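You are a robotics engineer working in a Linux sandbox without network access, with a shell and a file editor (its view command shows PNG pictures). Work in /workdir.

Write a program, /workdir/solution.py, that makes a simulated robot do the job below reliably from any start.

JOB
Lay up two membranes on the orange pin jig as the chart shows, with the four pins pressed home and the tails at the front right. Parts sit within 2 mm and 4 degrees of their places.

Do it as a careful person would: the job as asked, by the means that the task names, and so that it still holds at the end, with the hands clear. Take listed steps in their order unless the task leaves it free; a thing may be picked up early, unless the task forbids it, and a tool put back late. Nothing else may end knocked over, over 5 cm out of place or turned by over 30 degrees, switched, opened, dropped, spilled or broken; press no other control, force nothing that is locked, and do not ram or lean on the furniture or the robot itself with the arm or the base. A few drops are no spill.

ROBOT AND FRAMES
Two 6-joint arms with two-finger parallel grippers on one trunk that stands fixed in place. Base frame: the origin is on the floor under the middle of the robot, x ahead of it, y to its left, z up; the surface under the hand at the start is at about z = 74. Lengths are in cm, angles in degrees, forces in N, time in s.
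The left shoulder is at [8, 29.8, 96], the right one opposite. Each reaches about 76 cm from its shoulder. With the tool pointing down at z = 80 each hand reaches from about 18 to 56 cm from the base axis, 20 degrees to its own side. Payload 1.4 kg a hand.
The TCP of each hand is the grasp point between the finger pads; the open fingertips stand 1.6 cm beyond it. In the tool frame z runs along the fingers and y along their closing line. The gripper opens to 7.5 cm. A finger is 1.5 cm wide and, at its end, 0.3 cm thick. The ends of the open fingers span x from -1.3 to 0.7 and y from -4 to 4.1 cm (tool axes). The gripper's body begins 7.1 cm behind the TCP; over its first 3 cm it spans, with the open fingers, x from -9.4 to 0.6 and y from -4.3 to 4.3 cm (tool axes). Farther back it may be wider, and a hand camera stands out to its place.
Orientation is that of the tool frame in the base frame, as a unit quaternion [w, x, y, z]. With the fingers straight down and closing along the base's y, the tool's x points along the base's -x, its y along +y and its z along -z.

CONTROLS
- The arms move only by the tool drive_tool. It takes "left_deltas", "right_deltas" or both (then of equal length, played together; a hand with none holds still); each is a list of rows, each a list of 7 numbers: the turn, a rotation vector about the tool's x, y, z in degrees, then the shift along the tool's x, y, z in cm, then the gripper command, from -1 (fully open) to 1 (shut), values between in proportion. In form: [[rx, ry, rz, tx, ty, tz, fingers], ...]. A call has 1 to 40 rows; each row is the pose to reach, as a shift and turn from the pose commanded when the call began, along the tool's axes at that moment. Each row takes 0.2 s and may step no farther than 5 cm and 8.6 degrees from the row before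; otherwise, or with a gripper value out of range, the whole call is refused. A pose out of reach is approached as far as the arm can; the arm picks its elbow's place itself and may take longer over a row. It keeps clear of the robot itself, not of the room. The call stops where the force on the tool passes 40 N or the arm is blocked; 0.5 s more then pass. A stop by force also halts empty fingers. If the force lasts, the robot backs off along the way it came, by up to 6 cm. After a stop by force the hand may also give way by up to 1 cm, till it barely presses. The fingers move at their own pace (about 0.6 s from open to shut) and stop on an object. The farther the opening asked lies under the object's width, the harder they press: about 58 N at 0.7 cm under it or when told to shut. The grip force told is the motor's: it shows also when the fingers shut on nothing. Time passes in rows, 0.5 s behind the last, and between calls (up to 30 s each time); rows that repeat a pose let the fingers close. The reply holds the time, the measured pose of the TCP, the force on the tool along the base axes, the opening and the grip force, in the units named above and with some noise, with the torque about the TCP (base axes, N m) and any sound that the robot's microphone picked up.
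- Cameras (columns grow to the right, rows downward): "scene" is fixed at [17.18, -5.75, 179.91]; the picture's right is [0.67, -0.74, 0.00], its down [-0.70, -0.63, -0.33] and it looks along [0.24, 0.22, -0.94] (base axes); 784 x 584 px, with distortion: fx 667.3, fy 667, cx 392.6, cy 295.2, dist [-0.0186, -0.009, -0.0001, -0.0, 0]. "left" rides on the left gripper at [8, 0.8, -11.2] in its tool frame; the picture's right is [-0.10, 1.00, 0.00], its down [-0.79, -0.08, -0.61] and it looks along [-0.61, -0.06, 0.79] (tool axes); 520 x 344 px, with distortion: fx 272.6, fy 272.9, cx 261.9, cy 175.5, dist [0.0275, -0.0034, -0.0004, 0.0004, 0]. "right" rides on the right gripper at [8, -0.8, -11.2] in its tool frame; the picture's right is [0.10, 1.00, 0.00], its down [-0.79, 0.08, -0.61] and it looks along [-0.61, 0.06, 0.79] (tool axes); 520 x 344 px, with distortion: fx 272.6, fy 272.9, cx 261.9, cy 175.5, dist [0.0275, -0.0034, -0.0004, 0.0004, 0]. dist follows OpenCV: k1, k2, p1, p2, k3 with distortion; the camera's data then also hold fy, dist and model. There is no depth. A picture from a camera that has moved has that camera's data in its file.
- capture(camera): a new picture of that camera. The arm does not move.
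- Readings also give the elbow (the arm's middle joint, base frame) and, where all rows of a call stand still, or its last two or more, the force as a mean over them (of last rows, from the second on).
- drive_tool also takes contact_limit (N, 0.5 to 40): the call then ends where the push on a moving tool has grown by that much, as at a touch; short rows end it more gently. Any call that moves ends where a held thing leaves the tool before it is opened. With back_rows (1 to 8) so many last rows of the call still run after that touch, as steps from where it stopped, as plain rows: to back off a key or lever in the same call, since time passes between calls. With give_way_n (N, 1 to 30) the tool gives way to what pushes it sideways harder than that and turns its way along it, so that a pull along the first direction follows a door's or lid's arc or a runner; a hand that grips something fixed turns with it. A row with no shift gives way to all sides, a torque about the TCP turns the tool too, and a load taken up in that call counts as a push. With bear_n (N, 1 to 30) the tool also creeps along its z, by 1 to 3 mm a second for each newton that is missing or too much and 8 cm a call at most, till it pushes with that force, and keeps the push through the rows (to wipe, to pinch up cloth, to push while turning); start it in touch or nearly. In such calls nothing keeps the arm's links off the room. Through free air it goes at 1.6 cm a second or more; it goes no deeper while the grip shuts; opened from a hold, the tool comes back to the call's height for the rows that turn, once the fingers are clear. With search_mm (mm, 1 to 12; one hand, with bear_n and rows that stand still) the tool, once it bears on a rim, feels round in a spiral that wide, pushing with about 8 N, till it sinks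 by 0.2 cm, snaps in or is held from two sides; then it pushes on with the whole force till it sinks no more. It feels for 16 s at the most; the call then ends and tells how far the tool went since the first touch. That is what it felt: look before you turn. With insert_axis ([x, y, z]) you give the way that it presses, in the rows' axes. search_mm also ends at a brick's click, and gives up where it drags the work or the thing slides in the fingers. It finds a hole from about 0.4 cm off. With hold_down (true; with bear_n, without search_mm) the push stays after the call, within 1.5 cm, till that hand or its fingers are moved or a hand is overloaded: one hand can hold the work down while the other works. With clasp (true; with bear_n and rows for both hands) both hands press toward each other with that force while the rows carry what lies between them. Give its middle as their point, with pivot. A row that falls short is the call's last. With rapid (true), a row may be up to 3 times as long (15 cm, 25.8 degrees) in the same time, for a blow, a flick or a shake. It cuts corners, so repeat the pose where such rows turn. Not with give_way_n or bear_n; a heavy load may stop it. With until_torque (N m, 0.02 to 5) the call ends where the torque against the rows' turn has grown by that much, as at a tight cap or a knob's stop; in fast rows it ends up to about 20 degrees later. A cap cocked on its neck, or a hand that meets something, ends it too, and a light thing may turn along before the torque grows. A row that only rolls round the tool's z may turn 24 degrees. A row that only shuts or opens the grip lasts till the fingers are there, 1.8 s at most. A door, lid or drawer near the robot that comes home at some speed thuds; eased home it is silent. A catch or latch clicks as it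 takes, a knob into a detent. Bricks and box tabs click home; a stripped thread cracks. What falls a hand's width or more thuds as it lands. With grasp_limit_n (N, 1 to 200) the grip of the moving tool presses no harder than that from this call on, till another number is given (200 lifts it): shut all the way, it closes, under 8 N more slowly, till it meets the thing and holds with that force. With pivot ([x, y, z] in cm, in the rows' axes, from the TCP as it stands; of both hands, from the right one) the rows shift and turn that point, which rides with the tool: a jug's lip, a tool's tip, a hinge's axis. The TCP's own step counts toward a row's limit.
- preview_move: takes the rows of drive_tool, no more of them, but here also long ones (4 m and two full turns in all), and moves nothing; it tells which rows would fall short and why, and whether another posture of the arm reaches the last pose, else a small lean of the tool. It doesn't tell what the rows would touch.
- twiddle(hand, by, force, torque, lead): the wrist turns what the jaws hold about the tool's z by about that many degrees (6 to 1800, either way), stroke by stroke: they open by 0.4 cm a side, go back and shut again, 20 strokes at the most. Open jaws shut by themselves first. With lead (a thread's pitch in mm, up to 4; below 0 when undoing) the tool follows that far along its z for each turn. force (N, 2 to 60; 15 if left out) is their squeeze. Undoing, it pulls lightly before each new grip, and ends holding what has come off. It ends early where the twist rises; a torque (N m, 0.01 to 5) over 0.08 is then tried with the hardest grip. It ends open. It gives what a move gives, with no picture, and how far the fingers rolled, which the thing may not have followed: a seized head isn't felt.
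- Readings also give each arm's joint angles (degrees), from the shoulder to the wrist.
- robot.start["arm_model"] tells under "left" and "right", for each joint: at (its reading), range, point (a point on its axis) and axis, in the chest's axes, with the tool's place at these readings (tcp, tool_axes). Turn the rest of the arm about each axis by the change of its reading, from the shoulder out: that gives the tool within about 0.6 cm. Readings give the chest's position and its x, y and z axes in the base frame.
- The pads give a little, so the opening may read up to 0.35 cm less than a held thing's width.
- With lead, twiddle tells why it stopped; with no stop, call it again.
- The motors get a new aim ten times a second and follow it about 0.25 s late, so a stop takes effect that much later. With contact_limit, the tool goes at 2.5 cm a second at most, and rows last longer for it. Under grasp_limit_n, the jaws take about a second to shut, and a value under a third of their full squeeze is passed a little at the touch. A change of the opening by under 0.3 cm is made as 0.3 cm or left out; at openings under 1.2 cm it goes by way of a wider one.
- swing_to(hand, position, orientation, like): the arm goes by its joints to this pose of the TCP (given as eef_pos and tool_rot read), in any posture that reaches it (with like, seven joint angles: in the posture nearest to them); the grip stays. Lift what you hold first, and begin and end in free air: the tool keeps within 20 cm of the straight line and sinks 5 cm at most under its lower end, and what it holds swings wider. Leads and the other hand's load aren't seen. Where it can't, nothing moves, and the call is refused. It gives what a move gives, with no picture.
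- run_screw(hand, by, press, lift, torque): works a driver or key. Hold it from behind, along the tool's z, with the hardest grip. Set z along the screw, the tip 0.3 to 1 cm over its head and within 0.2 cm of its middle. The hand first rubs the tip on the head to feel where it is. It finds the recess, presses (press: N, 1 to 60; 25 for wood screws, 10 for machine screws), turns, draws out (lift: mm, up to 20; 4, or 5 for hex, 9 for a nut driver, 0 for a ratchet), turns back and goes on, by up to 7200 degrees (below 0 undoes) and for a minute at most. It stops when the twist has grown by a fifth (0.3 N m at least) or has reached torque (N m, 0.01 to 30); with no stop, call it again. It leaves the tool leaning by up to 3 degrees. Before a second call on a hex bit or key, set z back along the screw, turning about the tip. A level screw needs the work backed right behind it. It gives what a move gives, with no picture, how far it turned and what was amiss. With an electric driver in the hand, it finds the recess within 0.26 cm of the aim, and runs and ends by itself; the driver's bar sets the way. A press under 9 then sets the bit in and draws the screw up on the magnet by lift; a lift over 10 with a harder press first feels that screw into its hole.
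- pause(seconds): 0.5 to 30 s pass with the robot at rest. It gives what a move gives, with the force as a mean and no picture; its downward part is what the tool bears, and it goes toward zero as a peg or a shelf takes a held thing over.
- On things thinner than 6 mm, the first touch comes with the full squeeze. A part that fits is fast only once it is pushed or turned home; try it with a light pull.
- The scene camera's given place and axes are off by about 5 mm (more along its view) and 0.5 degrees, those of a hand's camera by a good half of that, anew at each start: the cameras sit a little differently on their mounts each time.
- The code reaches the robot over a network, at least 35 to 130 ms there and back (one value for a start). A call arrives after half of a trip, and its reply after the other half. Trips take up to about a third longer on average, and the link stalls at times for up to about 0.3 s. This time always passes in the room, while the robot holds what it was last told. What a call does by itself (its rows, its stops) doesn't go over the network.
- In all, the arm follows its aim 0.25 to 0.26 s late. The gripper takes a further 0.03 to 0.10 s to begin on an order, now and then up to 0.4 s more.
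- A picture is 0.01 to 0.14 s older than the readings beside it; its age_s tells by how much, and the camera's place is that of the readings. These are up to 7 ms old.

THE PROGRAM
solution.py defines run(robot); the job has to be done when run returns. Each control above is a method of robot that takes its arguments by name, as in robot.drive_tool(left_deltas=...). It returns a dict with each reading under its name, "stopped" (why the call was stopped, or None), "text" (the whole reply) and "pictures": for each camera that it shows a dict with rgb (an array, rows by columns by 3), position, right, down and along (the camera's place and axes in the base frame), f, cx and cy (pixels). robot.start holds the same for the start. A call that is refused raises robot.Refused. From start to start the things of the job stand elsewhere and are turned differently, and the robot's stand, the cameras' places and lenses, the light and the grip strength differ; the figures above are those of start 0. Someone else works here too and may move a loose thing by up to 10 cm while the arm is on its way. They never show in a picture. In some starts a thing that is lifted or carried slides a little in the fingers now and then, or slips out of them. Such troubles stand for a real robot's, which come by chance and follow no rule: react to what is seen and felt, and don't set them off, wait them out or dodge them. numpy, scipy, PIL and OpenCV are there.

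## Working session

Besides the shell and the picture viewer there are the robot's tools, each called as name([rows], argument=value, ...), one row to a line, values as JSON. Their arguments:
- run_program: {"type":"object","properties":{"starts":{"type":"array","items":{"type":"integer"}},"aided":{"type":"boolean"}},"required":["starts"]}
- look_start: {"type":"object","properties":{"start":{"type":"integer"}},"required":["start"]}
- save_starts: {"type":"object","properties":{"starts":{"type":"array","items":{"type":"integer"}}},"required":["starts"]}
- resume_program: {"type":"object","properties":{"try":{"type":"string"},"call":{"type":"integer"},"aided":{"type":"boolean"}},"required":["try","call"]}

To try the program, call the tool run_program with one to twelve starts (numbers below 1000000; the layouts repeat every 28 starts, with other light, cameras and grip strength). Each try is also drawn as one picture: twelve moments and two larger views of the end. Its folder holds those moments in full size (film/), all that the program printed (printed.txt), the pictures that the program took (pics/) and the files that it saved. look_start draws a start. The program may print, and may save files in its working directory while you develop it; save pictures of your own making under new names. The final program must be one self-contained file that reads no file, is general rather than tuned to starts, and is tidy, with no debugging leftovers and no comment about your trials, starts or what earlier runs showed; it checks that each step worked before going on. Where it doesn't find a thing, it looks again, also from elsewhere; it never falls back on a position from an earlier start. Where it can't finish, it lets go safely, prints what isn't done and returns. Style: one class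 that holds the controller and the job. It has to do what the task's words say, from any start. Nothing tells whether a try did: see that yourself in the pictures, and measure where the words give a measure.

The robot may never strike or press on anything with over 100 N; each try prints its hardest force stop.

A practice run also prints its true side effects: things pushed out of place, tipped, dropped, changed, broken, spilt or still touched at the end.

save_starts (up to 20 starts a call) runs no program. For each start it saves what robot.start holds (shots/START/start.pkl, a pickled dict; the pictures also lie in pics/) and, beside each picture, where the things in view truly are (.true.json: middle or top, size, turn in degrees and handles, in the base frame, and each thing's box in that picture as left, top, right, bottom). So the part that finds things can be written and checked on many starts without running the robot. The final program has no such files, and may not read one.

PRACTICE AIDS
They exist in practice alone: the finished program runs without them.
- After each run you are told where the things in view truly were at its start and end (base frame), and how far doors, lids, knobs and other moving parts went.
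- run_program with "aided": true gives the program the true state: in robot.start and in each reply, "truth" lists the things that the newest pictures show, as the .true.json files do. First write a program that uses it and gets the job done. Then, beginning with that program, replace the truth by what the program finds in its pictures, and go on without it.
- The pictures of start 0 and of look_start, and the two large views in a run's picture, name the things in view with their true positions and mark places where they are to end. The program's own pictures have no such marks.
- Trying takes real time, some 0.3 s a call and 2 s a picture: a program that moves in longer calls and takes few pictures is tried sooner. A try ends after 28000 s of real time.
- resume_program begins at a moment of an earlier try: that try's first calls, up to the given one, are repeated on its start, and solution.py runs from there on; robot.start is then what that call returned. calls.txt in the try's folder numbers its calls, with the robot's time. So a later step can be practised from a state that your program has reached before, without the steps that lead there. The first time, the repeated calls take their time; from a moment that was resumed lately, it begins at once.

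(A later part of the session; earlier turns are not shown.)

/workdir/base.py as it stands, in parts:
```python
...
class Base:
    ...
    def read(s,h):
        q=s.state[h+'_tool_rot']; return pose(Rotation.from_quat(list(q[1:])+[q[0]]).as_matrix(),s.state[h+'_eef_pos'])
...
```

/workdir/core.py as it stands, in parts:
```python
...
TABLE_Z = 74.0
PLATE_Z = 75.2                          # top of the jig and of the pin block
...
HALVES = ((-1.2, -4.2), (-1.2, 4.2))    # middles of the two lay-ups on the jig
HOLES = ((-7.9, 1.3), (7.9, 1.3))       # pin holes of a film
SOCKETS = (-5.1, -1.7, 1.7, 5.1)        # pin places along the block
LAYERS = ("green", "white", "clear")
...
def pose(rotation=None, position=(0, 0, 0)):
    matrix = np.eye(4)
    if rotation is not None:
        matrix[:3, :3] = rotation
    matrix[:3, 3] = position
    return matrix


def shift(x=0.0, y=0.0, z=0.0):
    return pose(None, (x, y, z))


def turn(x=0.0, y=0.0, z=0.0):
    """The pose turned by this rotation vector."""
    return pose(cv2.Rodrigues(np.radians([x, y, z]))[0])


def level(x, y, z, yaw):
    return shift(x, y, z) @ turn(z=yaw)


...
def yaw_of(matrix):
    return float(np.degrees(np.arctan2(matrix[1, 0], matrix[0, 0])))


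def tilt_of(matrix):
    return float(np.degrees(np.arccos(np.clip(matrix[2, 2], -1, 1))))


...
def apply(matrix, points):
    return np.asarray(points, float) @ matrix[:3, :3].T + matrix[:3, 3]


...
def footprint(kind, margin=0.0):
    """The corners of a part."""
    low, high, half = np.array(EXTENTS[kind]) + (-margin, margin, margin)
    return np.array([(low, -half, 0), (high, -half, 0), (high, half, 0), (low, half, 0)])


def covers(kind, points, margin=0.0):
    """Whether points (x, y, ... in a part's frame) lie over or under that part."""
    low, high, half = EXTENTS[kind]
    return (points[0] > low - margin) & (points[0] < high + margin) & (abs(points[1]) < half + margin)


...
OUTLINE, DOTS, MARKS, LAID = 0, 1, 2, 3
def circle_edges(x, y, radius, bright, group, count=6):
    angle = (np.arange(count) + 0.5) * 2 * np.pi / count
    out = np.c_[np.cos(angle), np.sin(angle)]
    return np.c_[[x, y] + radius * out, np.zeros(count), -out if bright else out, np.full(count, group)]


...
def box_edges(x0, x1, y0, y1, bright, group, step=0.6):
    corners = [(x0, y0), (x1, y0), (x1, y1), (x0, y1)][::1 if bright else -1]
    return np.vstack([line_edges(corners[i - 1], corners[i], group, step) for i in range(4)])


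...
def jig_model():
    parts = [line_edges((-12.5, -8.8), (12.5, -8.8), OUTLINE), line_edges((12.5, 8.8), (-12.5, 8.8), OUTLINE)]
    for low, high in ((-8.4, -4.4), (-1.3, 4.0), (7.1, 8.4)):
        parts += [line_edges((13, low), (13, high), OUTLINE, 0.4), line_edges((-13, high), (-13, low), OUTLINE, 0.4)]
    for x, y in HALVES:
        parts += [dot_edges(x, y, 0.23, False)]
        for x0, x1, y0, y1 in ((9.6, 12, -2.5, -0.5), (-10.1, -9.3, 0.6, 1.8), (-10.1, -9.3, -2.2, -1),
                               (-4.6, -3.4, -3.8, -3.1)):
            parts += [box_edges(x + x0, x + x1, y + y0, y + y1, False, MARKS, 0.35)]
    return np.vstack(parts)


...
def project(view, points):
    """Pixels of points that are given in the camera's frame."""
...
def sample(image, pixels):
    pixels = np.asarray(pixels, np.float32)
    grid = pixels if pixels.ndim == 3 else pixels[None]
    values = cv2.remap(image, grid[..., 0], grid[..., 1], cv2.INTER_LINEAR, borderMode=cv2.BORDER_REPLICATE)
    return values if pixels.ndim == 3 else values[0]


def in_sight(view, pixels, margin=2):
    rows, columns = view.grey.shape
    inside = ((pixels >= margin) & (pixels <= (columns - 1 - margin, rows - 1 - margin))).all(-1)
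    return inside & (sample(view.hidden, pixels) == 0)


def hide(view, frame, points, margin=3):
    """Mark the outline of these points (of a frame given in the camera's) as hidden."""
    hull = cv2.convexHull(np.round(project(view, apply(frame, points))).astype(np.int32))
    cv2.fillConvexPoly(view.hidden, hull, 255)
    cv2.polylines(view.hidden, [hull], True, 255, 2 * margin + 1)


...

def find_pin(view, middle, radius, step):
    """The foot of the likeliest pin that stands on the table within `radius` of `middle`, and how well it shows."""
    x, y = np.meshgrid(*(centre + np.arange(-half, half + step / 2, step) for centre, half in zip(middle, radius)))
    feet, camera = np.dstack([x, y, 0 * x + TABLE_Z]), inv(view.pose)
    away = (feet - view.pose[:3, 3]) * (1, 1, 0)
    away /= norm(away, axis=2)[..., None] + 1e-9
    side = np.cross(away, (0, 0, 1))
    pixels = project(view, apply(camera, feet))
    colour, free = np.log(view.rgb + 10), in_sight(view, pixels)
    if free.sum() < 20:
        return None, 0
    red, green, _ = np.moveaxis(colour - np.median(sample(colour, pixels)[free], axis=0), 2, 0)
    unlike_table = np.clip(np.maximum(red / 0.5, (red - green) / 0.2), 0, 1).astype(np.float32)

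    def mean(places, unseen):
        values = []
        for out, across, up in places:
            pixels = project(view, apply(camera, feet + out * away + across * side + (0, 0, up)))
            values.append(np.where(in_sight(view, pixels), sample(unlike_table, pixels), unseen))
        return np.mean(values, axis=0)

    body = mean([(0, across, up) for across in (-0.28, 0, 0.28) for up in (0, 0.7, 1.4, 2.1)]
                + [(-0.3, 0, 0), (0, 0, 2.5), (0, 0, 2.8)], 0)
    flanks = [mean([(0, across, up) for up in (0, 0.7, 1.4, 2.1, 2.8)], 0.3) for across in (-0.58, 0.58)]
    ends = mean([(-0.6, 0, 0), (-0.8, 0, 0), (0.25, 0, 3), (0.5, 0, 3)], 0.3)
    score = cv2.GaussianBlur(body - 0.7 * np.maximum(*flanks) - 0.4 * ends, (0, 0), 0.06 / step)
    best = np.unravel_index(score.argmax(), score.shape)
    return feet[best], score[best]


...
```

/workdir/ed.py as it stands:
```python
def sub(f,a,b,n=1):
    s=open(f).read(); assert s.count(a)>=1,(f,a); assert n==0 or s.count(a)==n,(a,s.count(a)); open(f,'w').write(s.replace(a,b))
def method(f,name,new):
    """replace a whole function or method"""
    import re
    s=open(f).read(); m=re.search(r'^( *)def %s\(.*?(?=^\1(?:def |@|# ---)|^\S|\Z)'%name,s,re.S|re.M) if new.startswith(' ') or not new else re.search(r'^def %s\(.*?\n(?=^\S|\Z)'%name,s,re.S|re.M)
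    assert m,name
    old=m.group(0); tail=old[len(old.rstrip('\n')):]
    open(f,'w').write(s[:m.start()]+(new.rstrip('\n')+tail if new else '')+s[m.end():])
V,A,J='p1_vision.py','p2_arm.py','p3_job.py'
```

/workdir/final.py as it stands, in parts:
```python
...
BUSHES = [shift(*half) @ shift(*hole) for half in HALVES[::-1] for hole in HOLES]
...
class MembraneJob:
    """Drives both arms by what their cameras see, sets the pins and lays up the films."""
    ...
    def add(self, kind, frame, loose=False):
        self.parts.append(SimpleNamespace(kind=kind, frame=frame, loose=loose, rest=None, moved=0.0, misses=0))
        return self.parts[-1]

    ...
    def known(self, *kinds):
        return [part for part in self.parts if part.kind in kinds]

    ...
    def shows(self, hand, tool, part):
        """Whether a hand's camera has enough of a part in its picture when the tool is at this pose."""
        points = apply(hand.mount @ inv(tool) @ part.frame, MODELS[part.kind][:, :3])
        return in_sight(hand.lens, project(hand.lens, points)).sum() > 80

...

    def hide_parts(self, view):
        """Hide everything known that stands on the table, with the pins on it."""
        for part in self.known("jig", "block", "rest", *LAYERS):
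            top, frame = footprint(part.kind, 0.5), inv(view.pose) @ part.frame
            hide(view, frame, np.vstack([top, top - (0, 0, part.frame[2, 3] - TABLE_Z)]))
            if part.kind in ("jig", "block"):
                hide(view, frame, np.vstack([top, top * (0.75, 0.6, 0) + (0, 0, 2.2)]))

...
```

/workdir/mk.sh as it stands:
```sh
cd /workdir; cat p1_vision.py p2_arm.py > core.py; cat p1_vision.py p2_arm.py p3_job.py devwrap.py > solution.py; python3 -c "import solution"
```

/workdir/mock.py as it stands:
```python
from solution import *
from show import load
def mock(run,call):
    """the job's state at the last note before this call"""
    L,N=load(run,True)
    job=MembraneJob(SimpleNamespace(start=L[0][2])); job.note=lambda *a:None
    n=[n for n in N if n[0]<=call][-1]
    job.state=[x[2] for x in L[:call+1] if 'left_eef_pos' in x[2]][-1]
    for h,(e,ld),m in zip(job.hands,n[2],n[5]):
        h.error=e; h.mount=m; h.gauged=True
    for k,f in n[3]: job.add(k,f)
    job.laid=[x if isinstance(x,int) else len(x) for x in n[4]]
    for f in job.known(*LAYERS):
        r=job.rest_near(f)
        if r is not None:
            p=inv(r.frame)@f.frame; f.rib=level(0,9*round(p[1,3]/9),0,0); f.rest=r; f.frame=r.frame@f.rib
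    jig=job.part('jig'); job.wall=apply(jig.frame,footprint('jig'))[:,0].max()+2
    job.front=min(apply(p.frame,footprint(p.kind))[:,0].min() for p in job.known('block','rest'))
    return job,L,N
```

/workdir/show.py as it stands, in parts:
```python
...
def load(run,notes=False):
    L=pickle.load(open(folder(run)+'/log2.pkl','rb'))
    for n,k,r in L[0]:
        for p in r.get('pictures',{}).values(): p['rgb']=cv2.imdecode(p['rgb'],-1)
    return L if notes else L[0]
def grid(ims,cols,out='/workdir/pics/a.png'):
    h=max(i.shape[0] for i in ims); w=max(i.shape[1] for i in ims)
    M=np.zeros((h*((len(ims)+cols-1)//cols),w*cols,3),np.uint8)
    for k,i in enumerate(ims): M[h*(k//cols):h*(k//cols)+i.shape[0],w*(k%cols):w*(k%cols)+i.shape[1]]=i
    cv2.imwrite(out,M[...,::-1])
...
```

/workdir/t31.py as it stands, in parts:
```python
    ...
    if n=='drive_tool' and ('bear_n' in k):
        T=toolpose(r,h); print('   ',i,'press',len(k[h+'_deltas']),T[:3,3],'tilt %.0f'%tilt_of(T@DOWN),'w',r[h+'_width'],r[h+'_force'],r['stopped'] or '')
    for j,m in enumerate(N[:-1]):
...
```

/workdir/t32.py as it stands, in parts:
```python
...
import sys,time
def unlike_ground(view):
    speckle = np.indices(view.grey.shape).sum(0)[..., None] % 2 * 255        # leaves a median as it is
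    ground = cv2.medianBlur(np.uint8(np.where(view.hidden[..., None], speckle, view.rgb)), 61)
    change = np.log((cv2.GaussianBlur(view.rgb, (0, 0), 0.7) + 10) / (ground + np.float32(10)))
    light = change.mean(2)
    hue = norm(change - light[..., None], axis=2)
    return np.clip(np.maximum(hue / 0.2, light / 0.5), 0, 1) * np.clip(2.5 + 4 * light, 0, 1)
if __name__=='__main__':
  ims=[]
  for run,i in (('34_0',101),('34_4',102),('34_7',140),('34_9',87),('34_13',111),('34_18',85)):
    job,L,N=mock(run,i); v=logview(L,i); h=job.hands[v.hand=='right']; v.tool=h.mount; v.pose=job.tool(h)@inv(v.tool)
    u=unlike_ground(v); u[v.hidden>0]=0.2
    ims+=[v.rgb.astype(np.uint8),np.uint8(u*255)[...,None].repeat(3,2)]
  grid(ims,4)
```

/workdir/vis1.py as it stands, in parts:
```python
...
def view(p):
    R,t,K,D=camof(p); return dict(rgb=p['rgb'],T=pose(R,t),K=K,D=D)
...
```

View /workdir/pics/a.png

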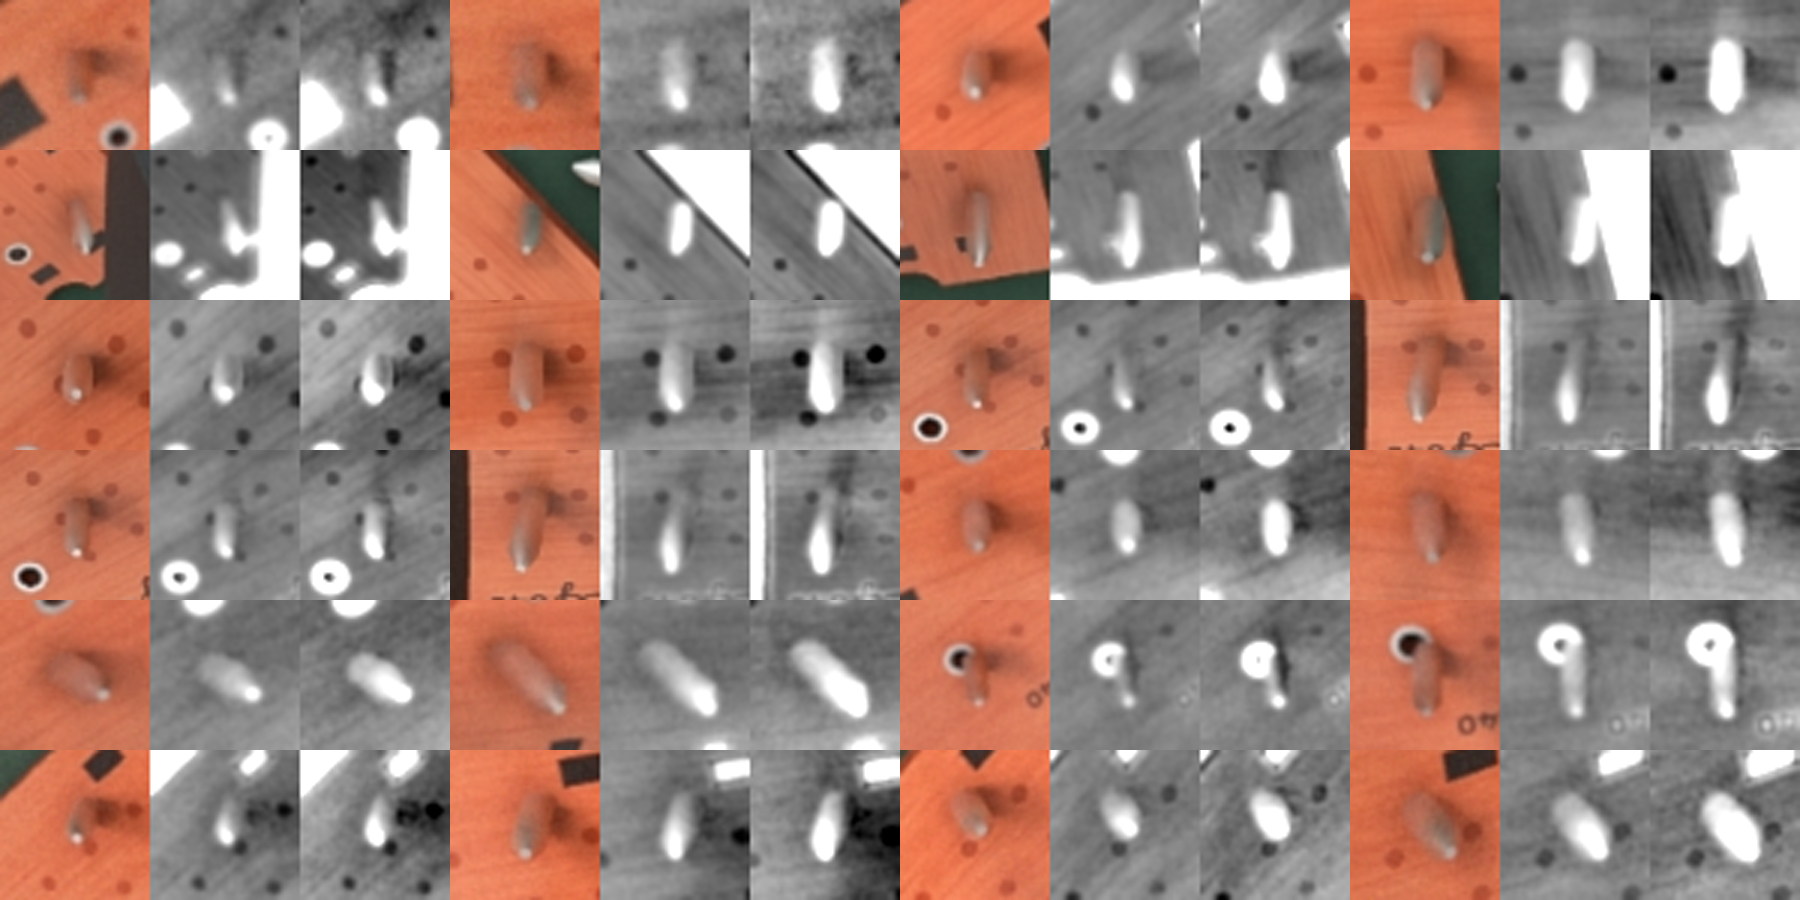

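```bash
cd /workdir; python3 - <<'E'
from ed import *
sub(V,'''SOCKETS = (-5.1''','''PATCHES = ((9.6, 12, -2.5, -0.5), (-10.1, -9.3, 0.6, 1.8), (-10.1, -9.3, -2.2, -1),
           (-4.6, -3.4, -3.8, -3.1))    # dark marks on each half: x from, to, y from, to
SOCKETS = (-5.1''')
sub(V,'''        for x0, x1, y0, y1 in ((9.6, 12, -2.5, -0.5), (-10.1, -9.3, 0.6, 1.8), (-10.1, -9.3, -2.2, -1),
                               (-4.6, -3.4, -3.8, -3.1)):
            parts += [box_edges(x + x0, x + x1, y + y0, y + y1, False, MARKS, 0.35)]
''','''        parts += [box_edges(x + x0, x + x1, y + y0, y + y1, False, MARKS, 0.35) for x0, x1, y0, y1 in PATCHES]
''')
s=open(V).read(); i=s.index('def find_pin(')
s=s[:i]+'''def unlike_ground(view):
    """For each pixel, from 0 to 1, how little it looks like the green table or the orange jig around it."""
    red, green, blue = np.moveaxis(np.log(cv2.GaussianBlur(view.rgb, (0, 0), 0.5) + 10), 2, 0)

    def rise(values, ground, usual):
        weight = np.float32(ground & (view.hidden == 0))
        total, count = (cv2.GaussianBlur(image, (0, 0), 16) for image in (weight * (values - usual), weight))
        return values - usual - total / (count + 0.001)

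    jig, table = red - green > 0.4, red - green < -0.1
    unlike_table = np.maximum(rise(red, table, 4.0) / 0.6, rise(red - green, table, -0.4) / 0.25)
    return np.clip(np.minimum(rise(blue - red, jig, -1.1) / 0.25, unlike_table), 0, 1)


def pin_scores(view, unlike, feet, axis):
    """How well the picture shows the outline of a pin at each of these feet, pointing along `axis`."""
    ray = feet + 1.5 * axis - view.pose[:3, 3]
    ray /= norm(ray, axis=1)[:, None]
    side = np.cross(axis, ray)
    side /= norm(side, axis=1)[:, None] + 1e-9
    onward = np.cross(ray, side)
    heel = feet - 0.4 * abs(ray @ axis)[:, None] * onward

    def mean(start, places, unseen):
        along, across, beyond = np.array(places).T[..., None, None]
        pixels = project(view, apply(inv(view.pose), start + along * axis + across * side + beyond * onward))
        return np.where(in_sight(view, pixels), sample(unlike, pixels), unseen).mean(0)

    body = mean(feet, [(along, across, 0) for along in (0.15, 0.7, 1.4, 2.1) for across in (-0.28, 0, 0.28)]
                + [(2.5, 0, 0), (2.7, 0, 0), (2.9, 0, 0)], 0.3)
    flanks = [mean(feet, [(along, sign * across, 0) for along, across in (
        (0.1, 0.58), (0.7, 0.58), (1.4, 0.58), (2.1, 0.58), (2.9, 0.42))], 0.3) for sign in (-1, 1)]
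    ends = mean(heel, [(0, 0, -0.15), (0, 0, -0.35)], 0.3) + mean(feet, [(3, 0, 0.2), (3, 0, 0.4)], 0.3)
    return body - 0.7 * np.maximum(*flanks) - 0.25 * ends


def find_pin(view, spots):
    """The likeliest pin that stands or lies on one of these spots: its pose, and how well it shows.

    A pin's frame lies in its foot, with z toward its point and y level."""
    unlike = unlike_ground(view)

    def best(spots, yaws, lying):
        fits = []
        for yaw in yaws:
            rotation = turn(z=yaw) @ turn(y=90 * lying)
            feet = spots + lying * ((0, 0, 0.4) - 1.5 * rotation[:3, 2])
            scores = pin_scores(view, unlike, feet, rotation[:3, 2])
            fits.append((scores.max(), pose(rotation[:3, :3], feet[scores.argmax()]), spots[scores.argmax()], yaw))
        return max(fits, key=lambda fit: fit[0])

    fine, fits = np.array(list(itertools.product(np.arange(-6, 7) / 20, np.arange(-6, 7) / 20, (0,)))), []
    for lying, height in ((False, 2.2), (True, 0.4)):
        pixels = project(view, apply(inv(view.pose), spots + (0, 0, height)))
        likely = spots[in_sight(view, pixels) & (sample(unlike, pixels) > 0.4)]
        if len(likely):
            _, _, spot, yaw = best(likely, range(0, 360, 12) if lying else (0,), lying)
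            fits.append(best(spot + fine, yaw + np.add.outer((0, 180), range(-8, 9, 2)).ravel() if lying else (0,), lying))
    score, frame, _, _ = max(fits, key=lambda fit: fit[0], default=(0, None, None, None))
    return frame, score
'''
open(V,'w').write(s)
method(J,'hide_parts','''    def pin_in(self, view, middle, radius):
        """The likeliest pin within `radius` of `middle`, on the table or on the jig, and how well it shows."""
        camera = inv(view.pose)
        for part in self.known("block", "rest", *LAYERS):
            top = footprint(part.kind, 0.3)
            hide(view, camera @ part.frame, np.vstack([top, top - (0, 0, part.frame[2, 3] - TABLE_Z)]), 1)
            if part.kind == "block":
                hide(view, camera @ part.frame, np.vstack([top, top * (0.75, 0.2, 0) + (0, 0, 2.2)]), 1)
        jig, ring = camera @ self.part("jig").frame, circle_edges(0, 0, 0.7, False, MARKS, 12)[:, :3]
        for index, bush in enumerate(BUSHES):
            hide(view, jig @ bush, np.vstack([ring, ring + (0, 0, 2.0 * (index in self.pins))]), 1)
        for half, (x0, x1, y0, y1) in itertools.product(HALVES, PATCHES):
            hide(view, jig @ shift(*half), list(itertools.product((x0, x1), (y0, y1), (0,))), 1)
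        xs, ys = (centre + np.arange(-half, half, 0.15) for centre, half in zip(middle, radius))
        spots = np.array(list(itertools.product(xs[xs < self.wall + 1], ys, (PLATE_Z,))))
        spots[~covers("jig", apply(inv(self.part("jig").frame), spots).T), 2] = TABLE_Z
        return find_pin(view, spots)
''')
E
sh mk.sh; cat > t34.py <<'E'
from mock import *
from show import grid
import pickle,copy,time,sys
C=pickle.load(open('t33.pkl','rb')); ims=[]
for r,i,parts,v0,P in C:
    job=MembraneJob.__new__(MembraneJob); job.parts=[]; job.pins=[]
    for k,f in parts: job.add(k,f)
    job.wall=job.part('jig').frame[0,3]+11
    for c,t in P:
        v=copy.deepcopy(v0)
        u=project(v,apply(inv(v.pose),[c]))
        if not in_sight(v,u,25)[0]: continue
        t0=time.time(); f,s=job.pin_in(v,c[:2],(1.5,1.5))
        if f is None: print(r,i,'none'); continue
        m=apply(f,(0,0,1.5)); bad=(tilt_of(f)>45)!=(t>45) or norm(m-c)>0.45
        print(r,i,t,'%.2f'%s,'tilt %.0f'%tilt_of(f),m-c,'dir %.0f'%np.degrees(np.arctan2(f[1,2],f[0,2])),'BAD'*int(bad))
        x,y=u[0].astype(int); im=cv2.resize(v.rgb[y-25:y+25,x-25:x+25].astype(np.uint8),None,fx=3,fy=3,interpolation=cv2.INTER_CUBIC)
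        q=(project(v,apply(inv(v.pose)@f,[(0,0,0),(0,0,3)]))-(x-25,y-25)+.5)*3-.5
        cv2.circle(im,tuple(q[0].astype(int).tolist()),2,(0,0,255),-1); cv2.circle(im,tuple(q[1].astype(int).tolist()),2,(0,255,0),-1)
        cv2.putText(im,'%s:%d %.2f'%(r[3:],i,s),(3,12),0,.4,(255,255,0),1); ims.append(im)
grid(ims,12)
E
python3 t34.py | awk '{print}' | column -c 200
```

```text
bash: column: command not found
```

View /workdir/pics/a.png

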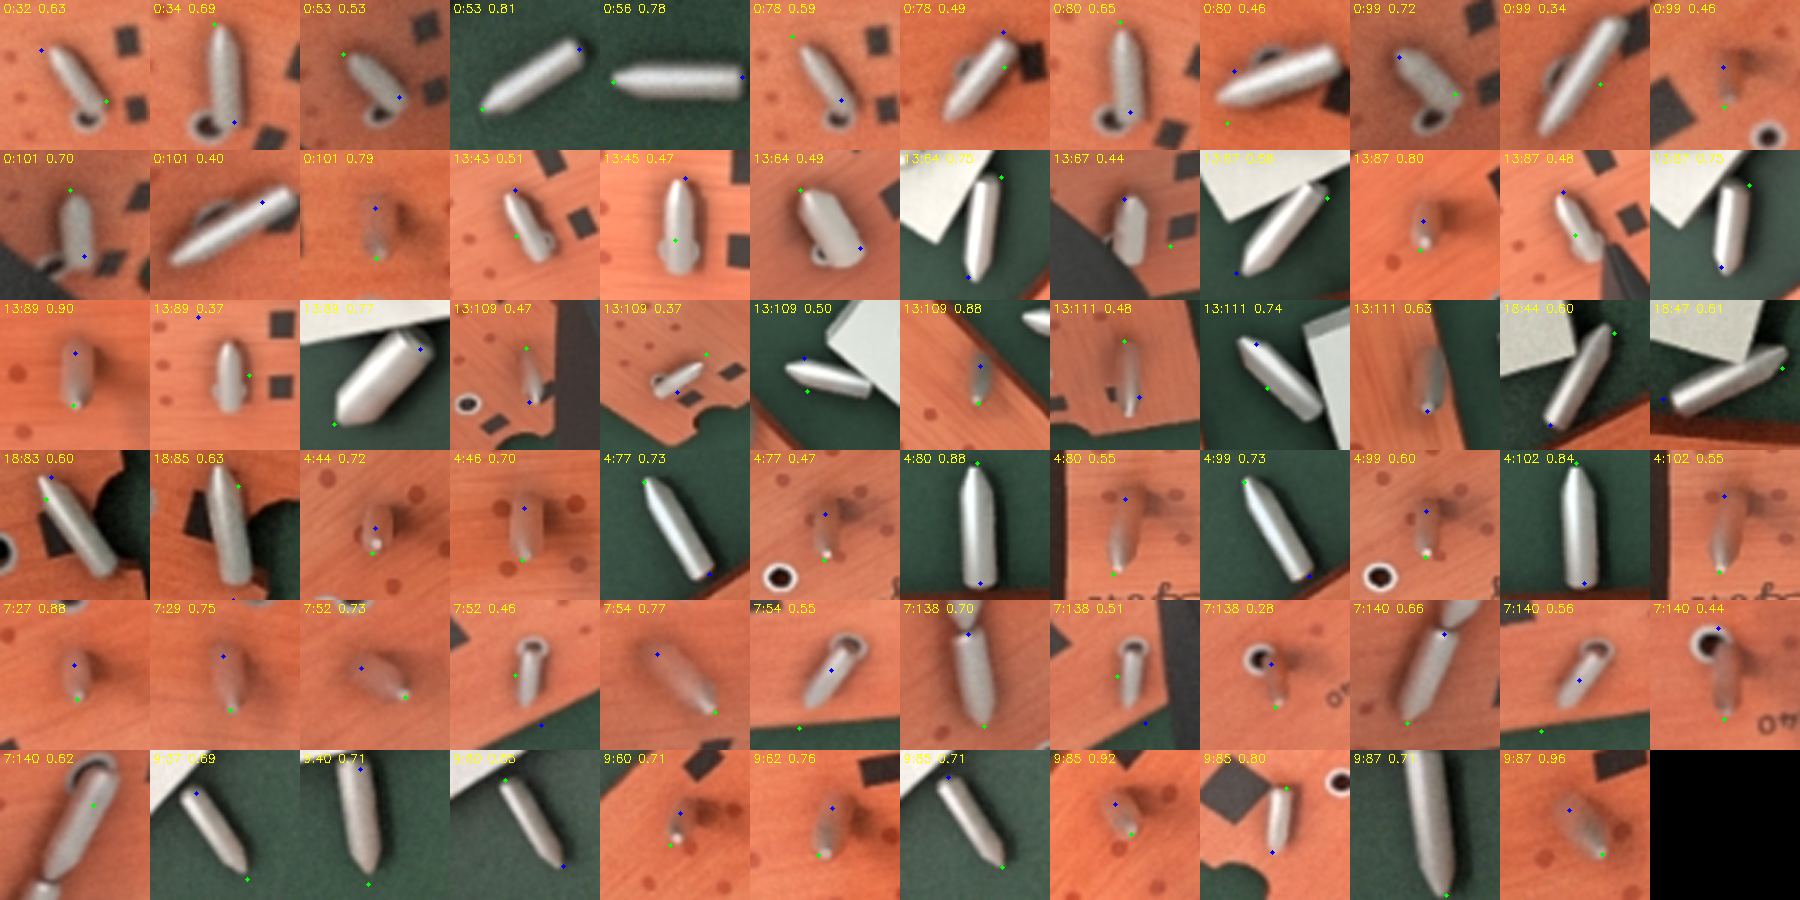

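```bash
cd /workdir; python3 - <<'E'
from ed import *
s=open(V).read(); i=s.index('def unlike_ground(')
s=s[:i]+'''def unlike_ground(view):
    """For each pixel, from 0 to 1, how little it looks like the green table or the orange jig around it."""
    red, green, blue = np.moveaxis(np.log(cv2.GaussianBlur(view.rgb, (0, 0), 0.5) + 10), 2, 0)

    def rise(values, ground, usual):
        weight = np.float32(ground & (view.hidden == 0))
        total, count = (cv2.GaussianBlur(image, (0, 0), 16) for image in (weight * (values - usual), weight))
        return values - usual - total / (count + 0.001)

    jig, table = red - green > 0.4, red - green < -0.1
    unlike_table = np.maximum(rise(red, table, 4.0) / 0.7, rise(red - green, table, -0.4) / 0.3)
    unlike_jig = np.minimum(rise(blue - red, jig, -1.1) / 0.3, 3 + 5 * rise(green, jig, 4.0))
    return np.clip(np.minimum(unlike_jig, unlike_table), 0, 1)


def pin_scores(view, inner, outer, middles, axis):
    """How well pins at these middles, pointing along `axis`, fill the map `inner` and spare the map `outer`."""
    ray = middles - view.pose[:3, 3]
    ray /= norm(ray, axis=1)[:, None]
    side = np.cross(axis, ray)
    side /= norm(side, axis=1)[:, None] + 1e-9
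    onward = np.cross(ray, side)
    heels = middles - 1.5 * axis - 0.4 * abs(ray @ axis)[:, None] * onward

    def mean(image, start, places):
        along, across, beyond = np.array(places).T[..., None, None]
        pixels = project(view, apply(inv(view.pose), start + along * axis + across * side + beyond * onward))
        return np.where(in_sight(view, pixels), sample(image, pixels), 0.3).mean(0)

    body = mean(inner, middles, [(along, across, 0) for along in (-1.4, -0.8, -0.1, 0.6) for across in (-0.3, 0, 0.3)]
                + [(1, 0, 0), (1.2, 0, 0), (1.4, 0, 0)])
    flanks = [mean(outer, middles, [(along, 0.58 * sign, 0) for along in (-1.4, -0.7, 0, 0.7)] + [(1.4, 0.4 * sign, 0)])
              for sign in (-1, 1)]
    ends = mean(outer, heels, [(0, 0, -0.15), (0, 0, -0.35)]) + mean(outer, middles, [(1.5, 0, 0.2), (1.5, 0, 0.4)])
    return body - 0.6 * np.maximum(*flanks) - 0.25 * ends


def find_pins(view, spots, clutter):
    """The likeliest standing pin and fallen pin on these spots: for each, how well it shows and its pose.

    A pin's frame lies on the ground under its middle; a fallen pin points along x.  `clutter` masks
    marks in the picture that are not to count against a pin beside them."""
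    unlike = unlike_ground(view)
    inner, outer = (np.where(clutter, np.minimum(unlike, most), unlike) for most in (0.7, 0.2))
    fine = np.array(list(itertools.product(np.arange(-6, 7) / 20, np.arange(-6, 7) / 20, (0,))))

    def best(spots, yaws, height):
        axes = [turn(z=yaw)[:3, 0] for yaw in yaws] if len(yaws) > 1 else [np.array([0, 0, 1])]
        scores = np.array([pin_scores(view, inner, outer, spots + (0, 0, height), axis) for axis in axes])
        which, where = np.unravel_index(scores.argmax(), scores.shape)
        return scores.max(), level(*spots[where], yaws[which])

    found = {}
    for kind, height, yaws, turns in (("pin", 1.5, [0], [0]),
                                      ("fallen", 0.4, range(0, 360, 12), np.r_[-8:9:2, 172:189:2])):
        pixels = project(view, apply(inv(view.pose), spots + (0, 0, 1.4 * height)))
        values = sample(inner, pixels[:, None])[:, 0] * in_sight(view, pixels[:, None])[:, 0]
        rough = best(spots[np.argsort(-values)[:max(1, min(8000, (values > 0.4).sum()))]], yaws, height)[1]
        found[kind] = best(rough[:3, 3] + fine, yaw_of(rough) + np.array(turns), height)
    return found
'''
open(V,'w').write(s)
method(J,'pin_in','''    def pins_in(self, view, middle, radius):
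        """The likeliest standing and fallen pin within `radius` of `middle`, on the table or on the jig."""
        camera, jig = inv(view.pose), self.part("jig").frame
        for part in self.known("block", "rest", *LAYERS):
            top = footprint(part.kind, 0.1 if part.kind == "block" else 0.8)
            hide(view, camera @ part.frame, np.vstack([top, top - (0, 0, part.frame[2, 3] - TABLE_Z)]), 1)
        ring = circle_edges(0, 0, 0.7, False, MARKS, 12)[:, :3]
        for frame in self.seated_pins():
            hide(view, camera @ frame, np.vstack([ring, ring + (0, 0, 2)]), 1)
        marks = SimpleNamespace(**{**vars(view), "hidden": 0 * view.hidden})
        for bush in BUSHES:
            hide(marks, camera @ jig @ bush, ring, 1)
        for half, (x0, x1, y0, y1) in itertools.product(HALVES, PATCHES):
            hide(marks, camera @ jig @ shift(*half), list(itertools.product((x0, x1), (y0, y1), (0,))), 1)
        xs, ys = (centre + np.arange(-half, half, 0.15) for centre, half in zip(middle, radius))
        spots = np.array(list(itertools.product(np.minimum(xs, self.wall + 1), ys, (PLATE_Z,))))
        spots[~covers("jig", apply(inv(jig), spots).T), 2] = TABLE_Z
        return find_pins(view, spots, marks.hidden)

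    def seated_pins(self):
        """Where pins stand out of the jig, or may stand out of the block."""
        return ([jig.frame @ BUSHES[index] for jig in self.known("jig") for index in self.pins]
                + [block.frame @ shift(x) for block in self.known("block") for x in self.sockets])
''')
E
sh mk.sh; cat > t34.py <<'E'
from mock import *
from show import grid
import pickle,copy,time,sys
C=pickle.load(open('t33.pkl','rb')); ims=[]
for r,i,parts,v0,P in C:
    job=MembraneJob.__new__(MembraneJob); job.parts=[]; job.pins=[]; job.sockets=SOCKETS
    for k,f in parts: job.add(k,f)
    job.wall=job.part('jig').frame[0,3]+11
    for c,t in P:
        v=copy.deepcopy(v0)
        u=project(v,apply(inv(v.pose),[c]))
        if not in_sight(v,u,25)[0]: continue
        F=job.pins_in(v,c[:2],(1.5,1.5)); k='fallen' if t>45 else 'pin'; s,f=F[k]; o=F['pin' if t>45 else 'fallen'][0]
        x,y=u[0].astype(int); im=cv2.resize(v.rgb[y-25:y+25,x-25:x+25].astype(np.uint8),None,fx=3,fy=3,interpolation=cv2.INTER_CUBIC)
        q=(project(v,apply(inv(v.pose)@f,[(-1.5,0,.4),(1.5,0,.4)] if t>45 else [(0,0,0),(0,0,3)]))-(x-25,y-25)+.5)*3-.5
        cv2.circle(im,tuple(q[0].astype(int).tolist()),2,(0,0,255),-1); cv2.circle(im,tuple(q[1].astype(int).tolist()),2,(0,255,0),-1)
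        cv2.putText(im,'%.2f %.2f e%.1f'%(s,o,norm(f[:2,3]-c[:2])),(3,12),0,.45,(255,255,0),1); ims.append(im)
    # wide search with the true pins hidden: false scores
    v=copy.deepcopy(v0)
    for c,t in P: hide(v,inv(v.pose)@shift(*c),list(itertools.product((-1.7,1.7),(-1.7,1.7),(-.4,.4) if t>45 else (-1.5,1.5))))
    J=job.part('jig').frame; t0=time.time(); F=job.pins_in(v,J[:2,3]-(4,0),(16,20))
    if max(s for s,f in F.values())>0.4: print(r,i,[(k,round(float(s),2),(inv(J)@f)[:3,3].round(1).tolist()) for k,(s,f) in F.items()],'%.1f'%(time.time()-t0))
grid(ims,12)
E
python3 t34.py
```

```text
Traceback (most recent call last):
  File "/workdir/t34.py", line 21, in <module>
    J=job.part('jig').frame; t0=time.time(); F=job.pins_in(v,J[:2,3]-(4,0),(16,20))
                                               ~~~~~~~~~~~^^^^^^^^^^^^^^^^^^^^^^^^^
  File "/workdir/solution.py", line 1210, in pins_in
    return find_pins(view, spots, marks.hidden)
  File "/workdir/solution.py", line 510, in find_pins
    values = sample(inner, pixels[:, None])[:, 0] * in_sight(view, pixels[:, None])[:, 0]
             ~~~~~~^^^^^^^^^^^^^^^^^^^^^^^^
  File "/workdir/solution.py", line 250, in sample
    values = cv2.remap(image, grid[..., 0], grid[..., 1], cv2.INTER_LINEAR, borderMode=cv2.BORDER_REPLICATE)
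cv2.error: OpenCV(4.12.0) /io/opencv/modules/imgproc/src/imgwarp.cpp:1713: error: (-215:Assertion failed) dst.cols < SHRT_MAX && dst.rows < SHRT_MAX && src.cols < SHRT_MAX && src.rows < SHRT_MAX in function 'remap'
```

View /workdir/pics/a.png

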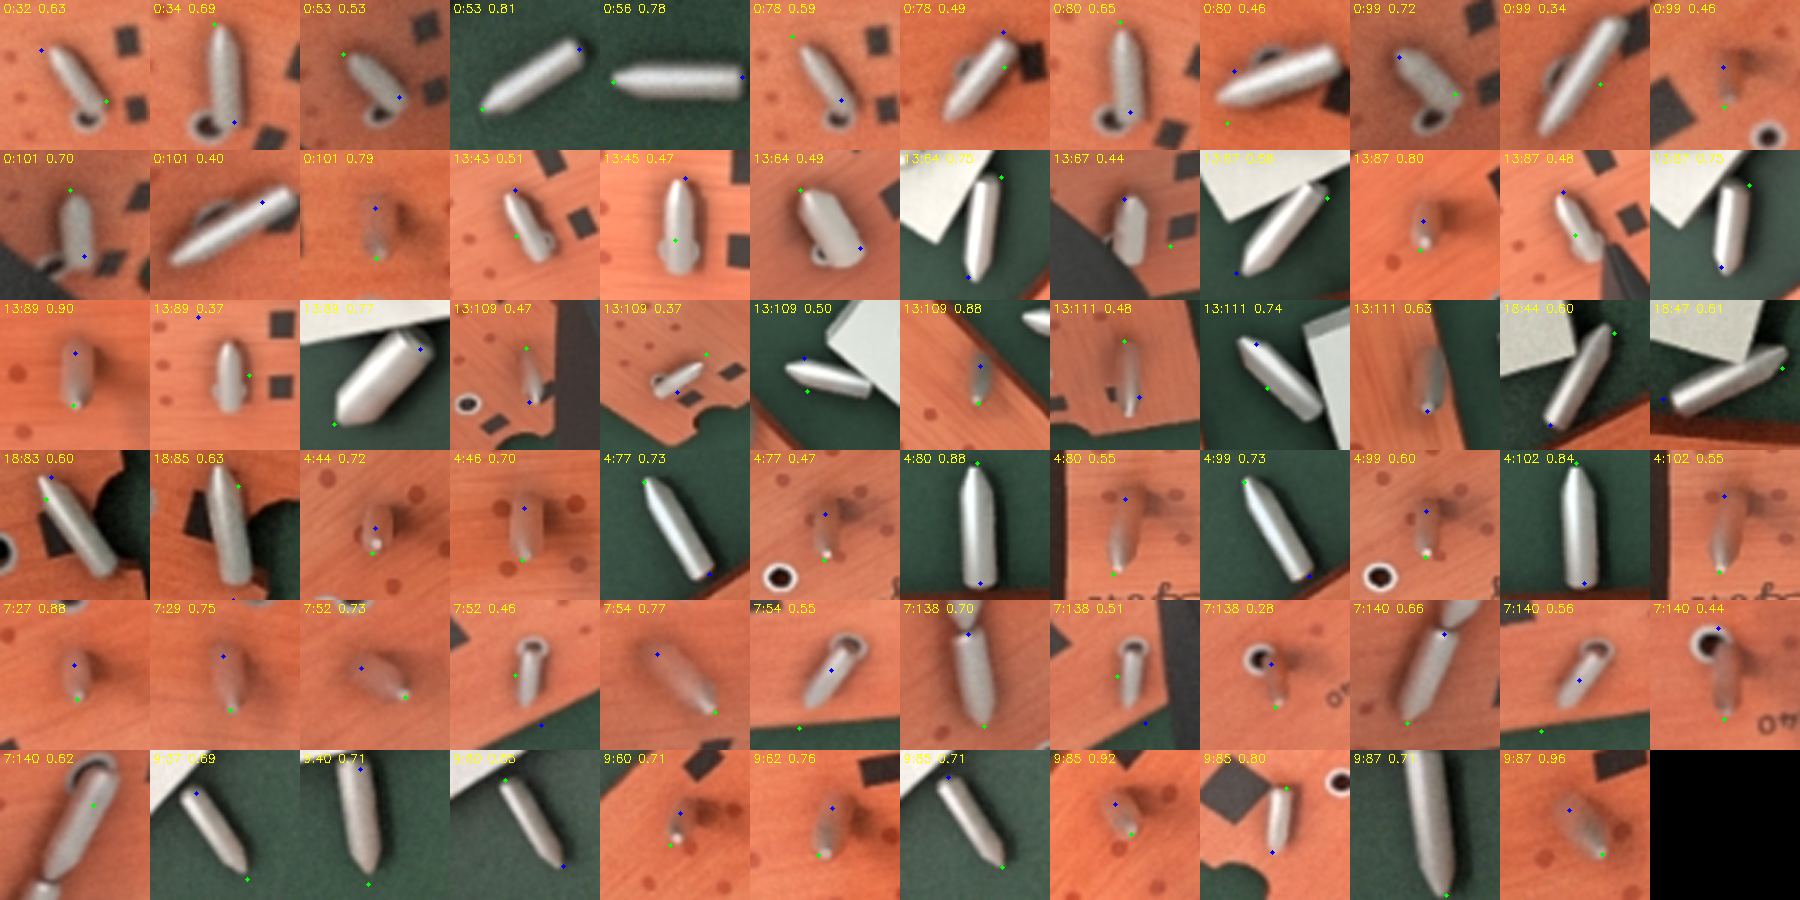

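```bash
cd /workdir; python3 - <<'E'
from ed import *
sub(V,'''        values = sample(inner, pixels[:, None])[:, 0] * in_sight(view, pixels[:, None])[:, 0]
        rough = best(spots[np.argsort(-values)[:max(1, min(8000, (values > 0.4).sum()))]], yaws, height)[1]
''','''        values = (sample(inner, pixels) * in_sight(view, pixels)).ravel()
        likely = np.argsort(-values)[:np.clip((values > 0.4).sum(), 1, 8000)]
        rough = best(spots.reshape(-1, 3)[likely], yaws, height)[1]
''')
sub(V,"fallen pin on these spots:","fallen pin on a grid of spots:")
sub(J,'''        xs, ys = (centre + np.arange(-half, half, 0.15) for centre, half in zip(middle, radius))
        spots = np.array(list(itertools.product(np.minimum(xs, self.wall + 1), ys, (PLATE_Z,))))
        spots[~covers("jig", apply(inv(jig), spots).T), 2] = TABLE_Z
        return find_pins(view, spots, marks.hidden)
''','''        x, y = np.meshgrid(*(centre + np.arange(-half, half, 0.15) for centre, half in zip(middle, radius)))
        x = np.clip(x, self.front - 2, self.wall + 1)
        on_jig = covers("jig", apply(inv(jig), np.dstack([x, y, 0 * x])).T).T
        return find_pins(view, np.dstack([x, y, np.where(on_jig, PLATE_Z, TABLE_Z)]), marks.hidden)
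''')
sub('t34.py',"    job.wall=","    job.front=min(apply(p.frame,footprint(p.kind))[:,0].min() for p in job.known('block','rest')); job.wall=")
E
sh mk.sh; python3 t34.py
```

```text
34_0 32 [('pin', 0.47, [-9.2, -3.3, -0.0]), ('fallen', 0.43, [9.1, 2.2, -0.0])] 0.2
34_0 53 [('pin', 0.38, [6.3, -3.6, -0.0]), ('fallen', 0.5, [13.3, 8.6, -1.2])] 0.3
34_0 78 [('pin', 0.39, [8.5, 1.8, -0.0]), ('fallen', 0.43, [9.2, 2.1, -0.0])] 0.2
34_0 99 [('pin', 0.35, [6.2, 4.2, -0.0]), ('fallen', 0.44, [13.1, 8.7, -1.2])] 0.2
34_13 43 [('pin', 0.53, [-5.8, -7.7, 0.0]), ('fallen', 0.44, [12.5, 2.7, 0.0])] 0.2
34_13 64 [('pin', 0.52, [8.5, -6.0, 0.0]), ('fallen', 0.51, [9.5, -5.7, 0.0])] 0.2
34_13 67 [('pin', 0.45, [8.7, -6.9, 0.0]), ('fallen', 0.5, [9.5, 2.1, 0.0])] 0.3
34_13 87 [('pin', 0.33, [-9.5, -3.2, 0.0]), ('fallen', 0.42, [13.2, -3.5, -1.2])] 0.2
34_13 89 [('pin', 0.39, [7.9, 1.2, 0.0]), ('fallen', 0.53, [9.1, 2.2, 0.0])] 0.3
34_13 109 [('pin', 0.41, [6.9, -3.5, 0.0]), ('fallen', 0.35, [-12.5, 9.4, -1.2])] 0.2
34_13 111 [('pin', 0.42, [7.0, -3.5, 0.0]), ('fallen', 0.32, [-13.7, 3.7, -1.2])] 0.2
34_18 44 [('pin', 0.43, [-9.0, -3.6, -0.0]), ('fallen', 0.35, [-9.6, -3.0, -0.0])] 0.2
34_18 47 [('pin', 0.34, [8.3, -6.5, -0.0]), ('fallen', 0.43, [9.2, 2.0, -0.0])] 0.2
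34_4 77 [('pin', 0.37, [-8.7, -3.5, 0.0]), ('fallen', 0.41, [-9.9, 5.1, 0.0])] 0.3
34_4 80 [('pin', 0.36, [8.9, -6.9, 0.0]), ('fallen', 0.42, [9.5, -6.6, 0.0])] 0.2
34_4 102 [('pin', 0.38, [8.6, -6.8, 0.0]), ('fallen', 0.43, [9.2, -6.5, 0.0])] 0.2
34_7 27 [('pin', 0.52, [8.4, 2.4, -0.0]), ('fallen', 0.52, [9.4, 2.8, -0.0])] 0.2
34_7 29 [('pin', 0.48, [8.5, 1.6, -0.0]), ('fallen', 0.48, [9.2, 2.2, -0.0])] 0.2
34_7 52 [('pin', 0.44, [6.2, -3.4, -0.0]), ('fallen', 0.4, [9.2, 2.0, -0.0])] 0.2
34_7 54 [('pin', 0.4, [6.4, -3.4, -0.0]), ('fallen', 0.39, [-9.9, 5.1, -0.0])] 0.2
34_7 138 [('pin', 0.31, [9.5, 1.6, -0.0]), ('fallen', 0.4, [13.2, 8.5, -1.2])] 0.2
34_7 140 [('pin', 0.35, [9.6, -5.9, -0.0]), ('fallen', 0.44, [-11.5, 4.5, -0.0])] 0.2
34_9 37 [('pin', 0.4, [9.7, -6.9, 0.0]), ('fallen', 0.41, [9.9, -6.6, 0.0])] 0.2
34_9 40 [('pin', 0.36, [-7.6, -5.5, 0.0]), ('fallen', 0.42, [-8.7, -4.2, 0.0])] 0.2
34_9 60 [('pin', 0.4, [8.2, -5.2, 0.0]), ('fallen', 0.43, [12.2, 8.0, 0.0])] 0.2
34_9 62 [('pin', 0.49, [8.3, -6.3, 0.0]), ('fallen', 0.52, [9.1, -6.0, 0.0])] 0.2
34_9 85 [('pin', 0.47, [-8.8, -4.0, 0.0]), ('fallen', 0.45, [12.9, 8.7, -1.2])] 0.2
```

View /workdir/pics/a.png

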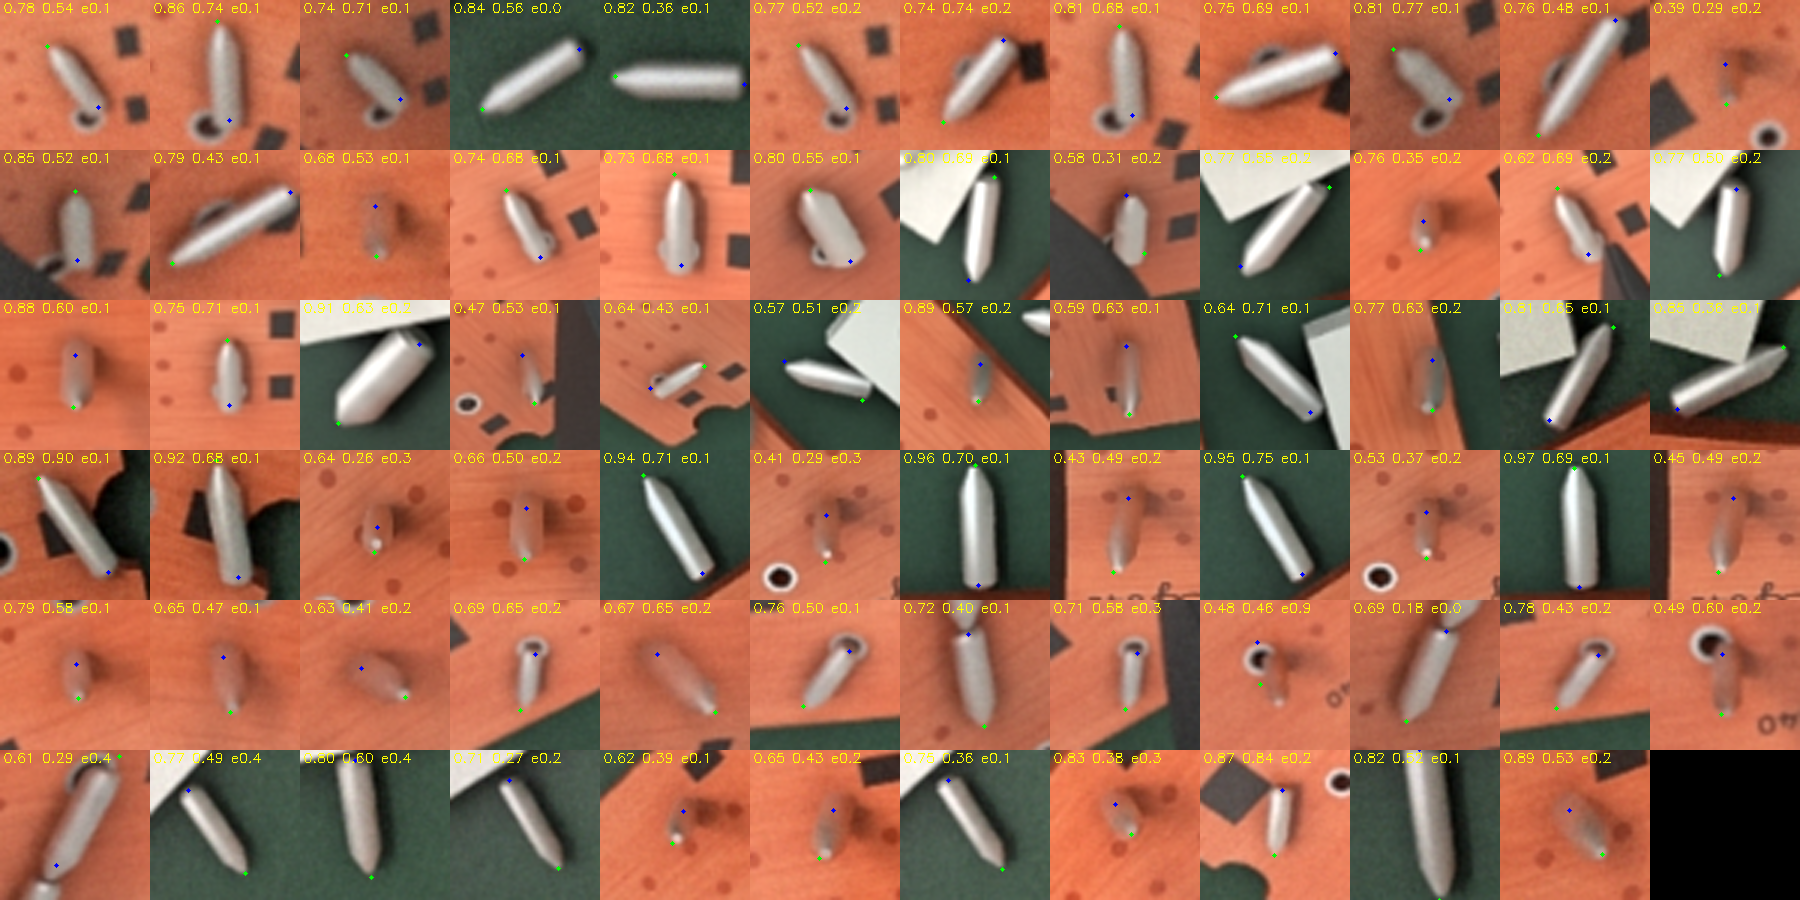

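```bash
cd /workdir; python3 - <<'E'
from ed import *
sub(V,'''    unlike_jig = np.minimum(rise(blue - red, jig, -1.1) / 0.3, 3 + 5 * rise(green, jig, 4.0))
    return np.clip(np.minimum(unlike_jig, unlike_table), 0, 1)
''','''    unlike_jig = np.minimum(rise(blue - red, jig, -1.1) / 0.23, 2.5 + 5 * rise(green, jig, 4.0))
    unlike = np.clip(np.minimum(unlike_jig, unlike_table), 0, 1)
    return cv2.morphologyEx(unlike, cv2.MORPH_OPEN, cv2.getStructuringElement(cv2.MORPH_ELLIPSE, (5, 5)))
''')
sub(V,"how little it looks like the green table or the orange jig around it.","how unlike the green table or orange jig around it is; thin lines don't count.")
E
sh mk.sh; python3 t34.py
```

```text
34_0 32 [('pin', 0.41, [-9.2, -3.3, -0.0]), ('fallen', 0.33, [6.1, 4.9, -0.0])] 0.1
```

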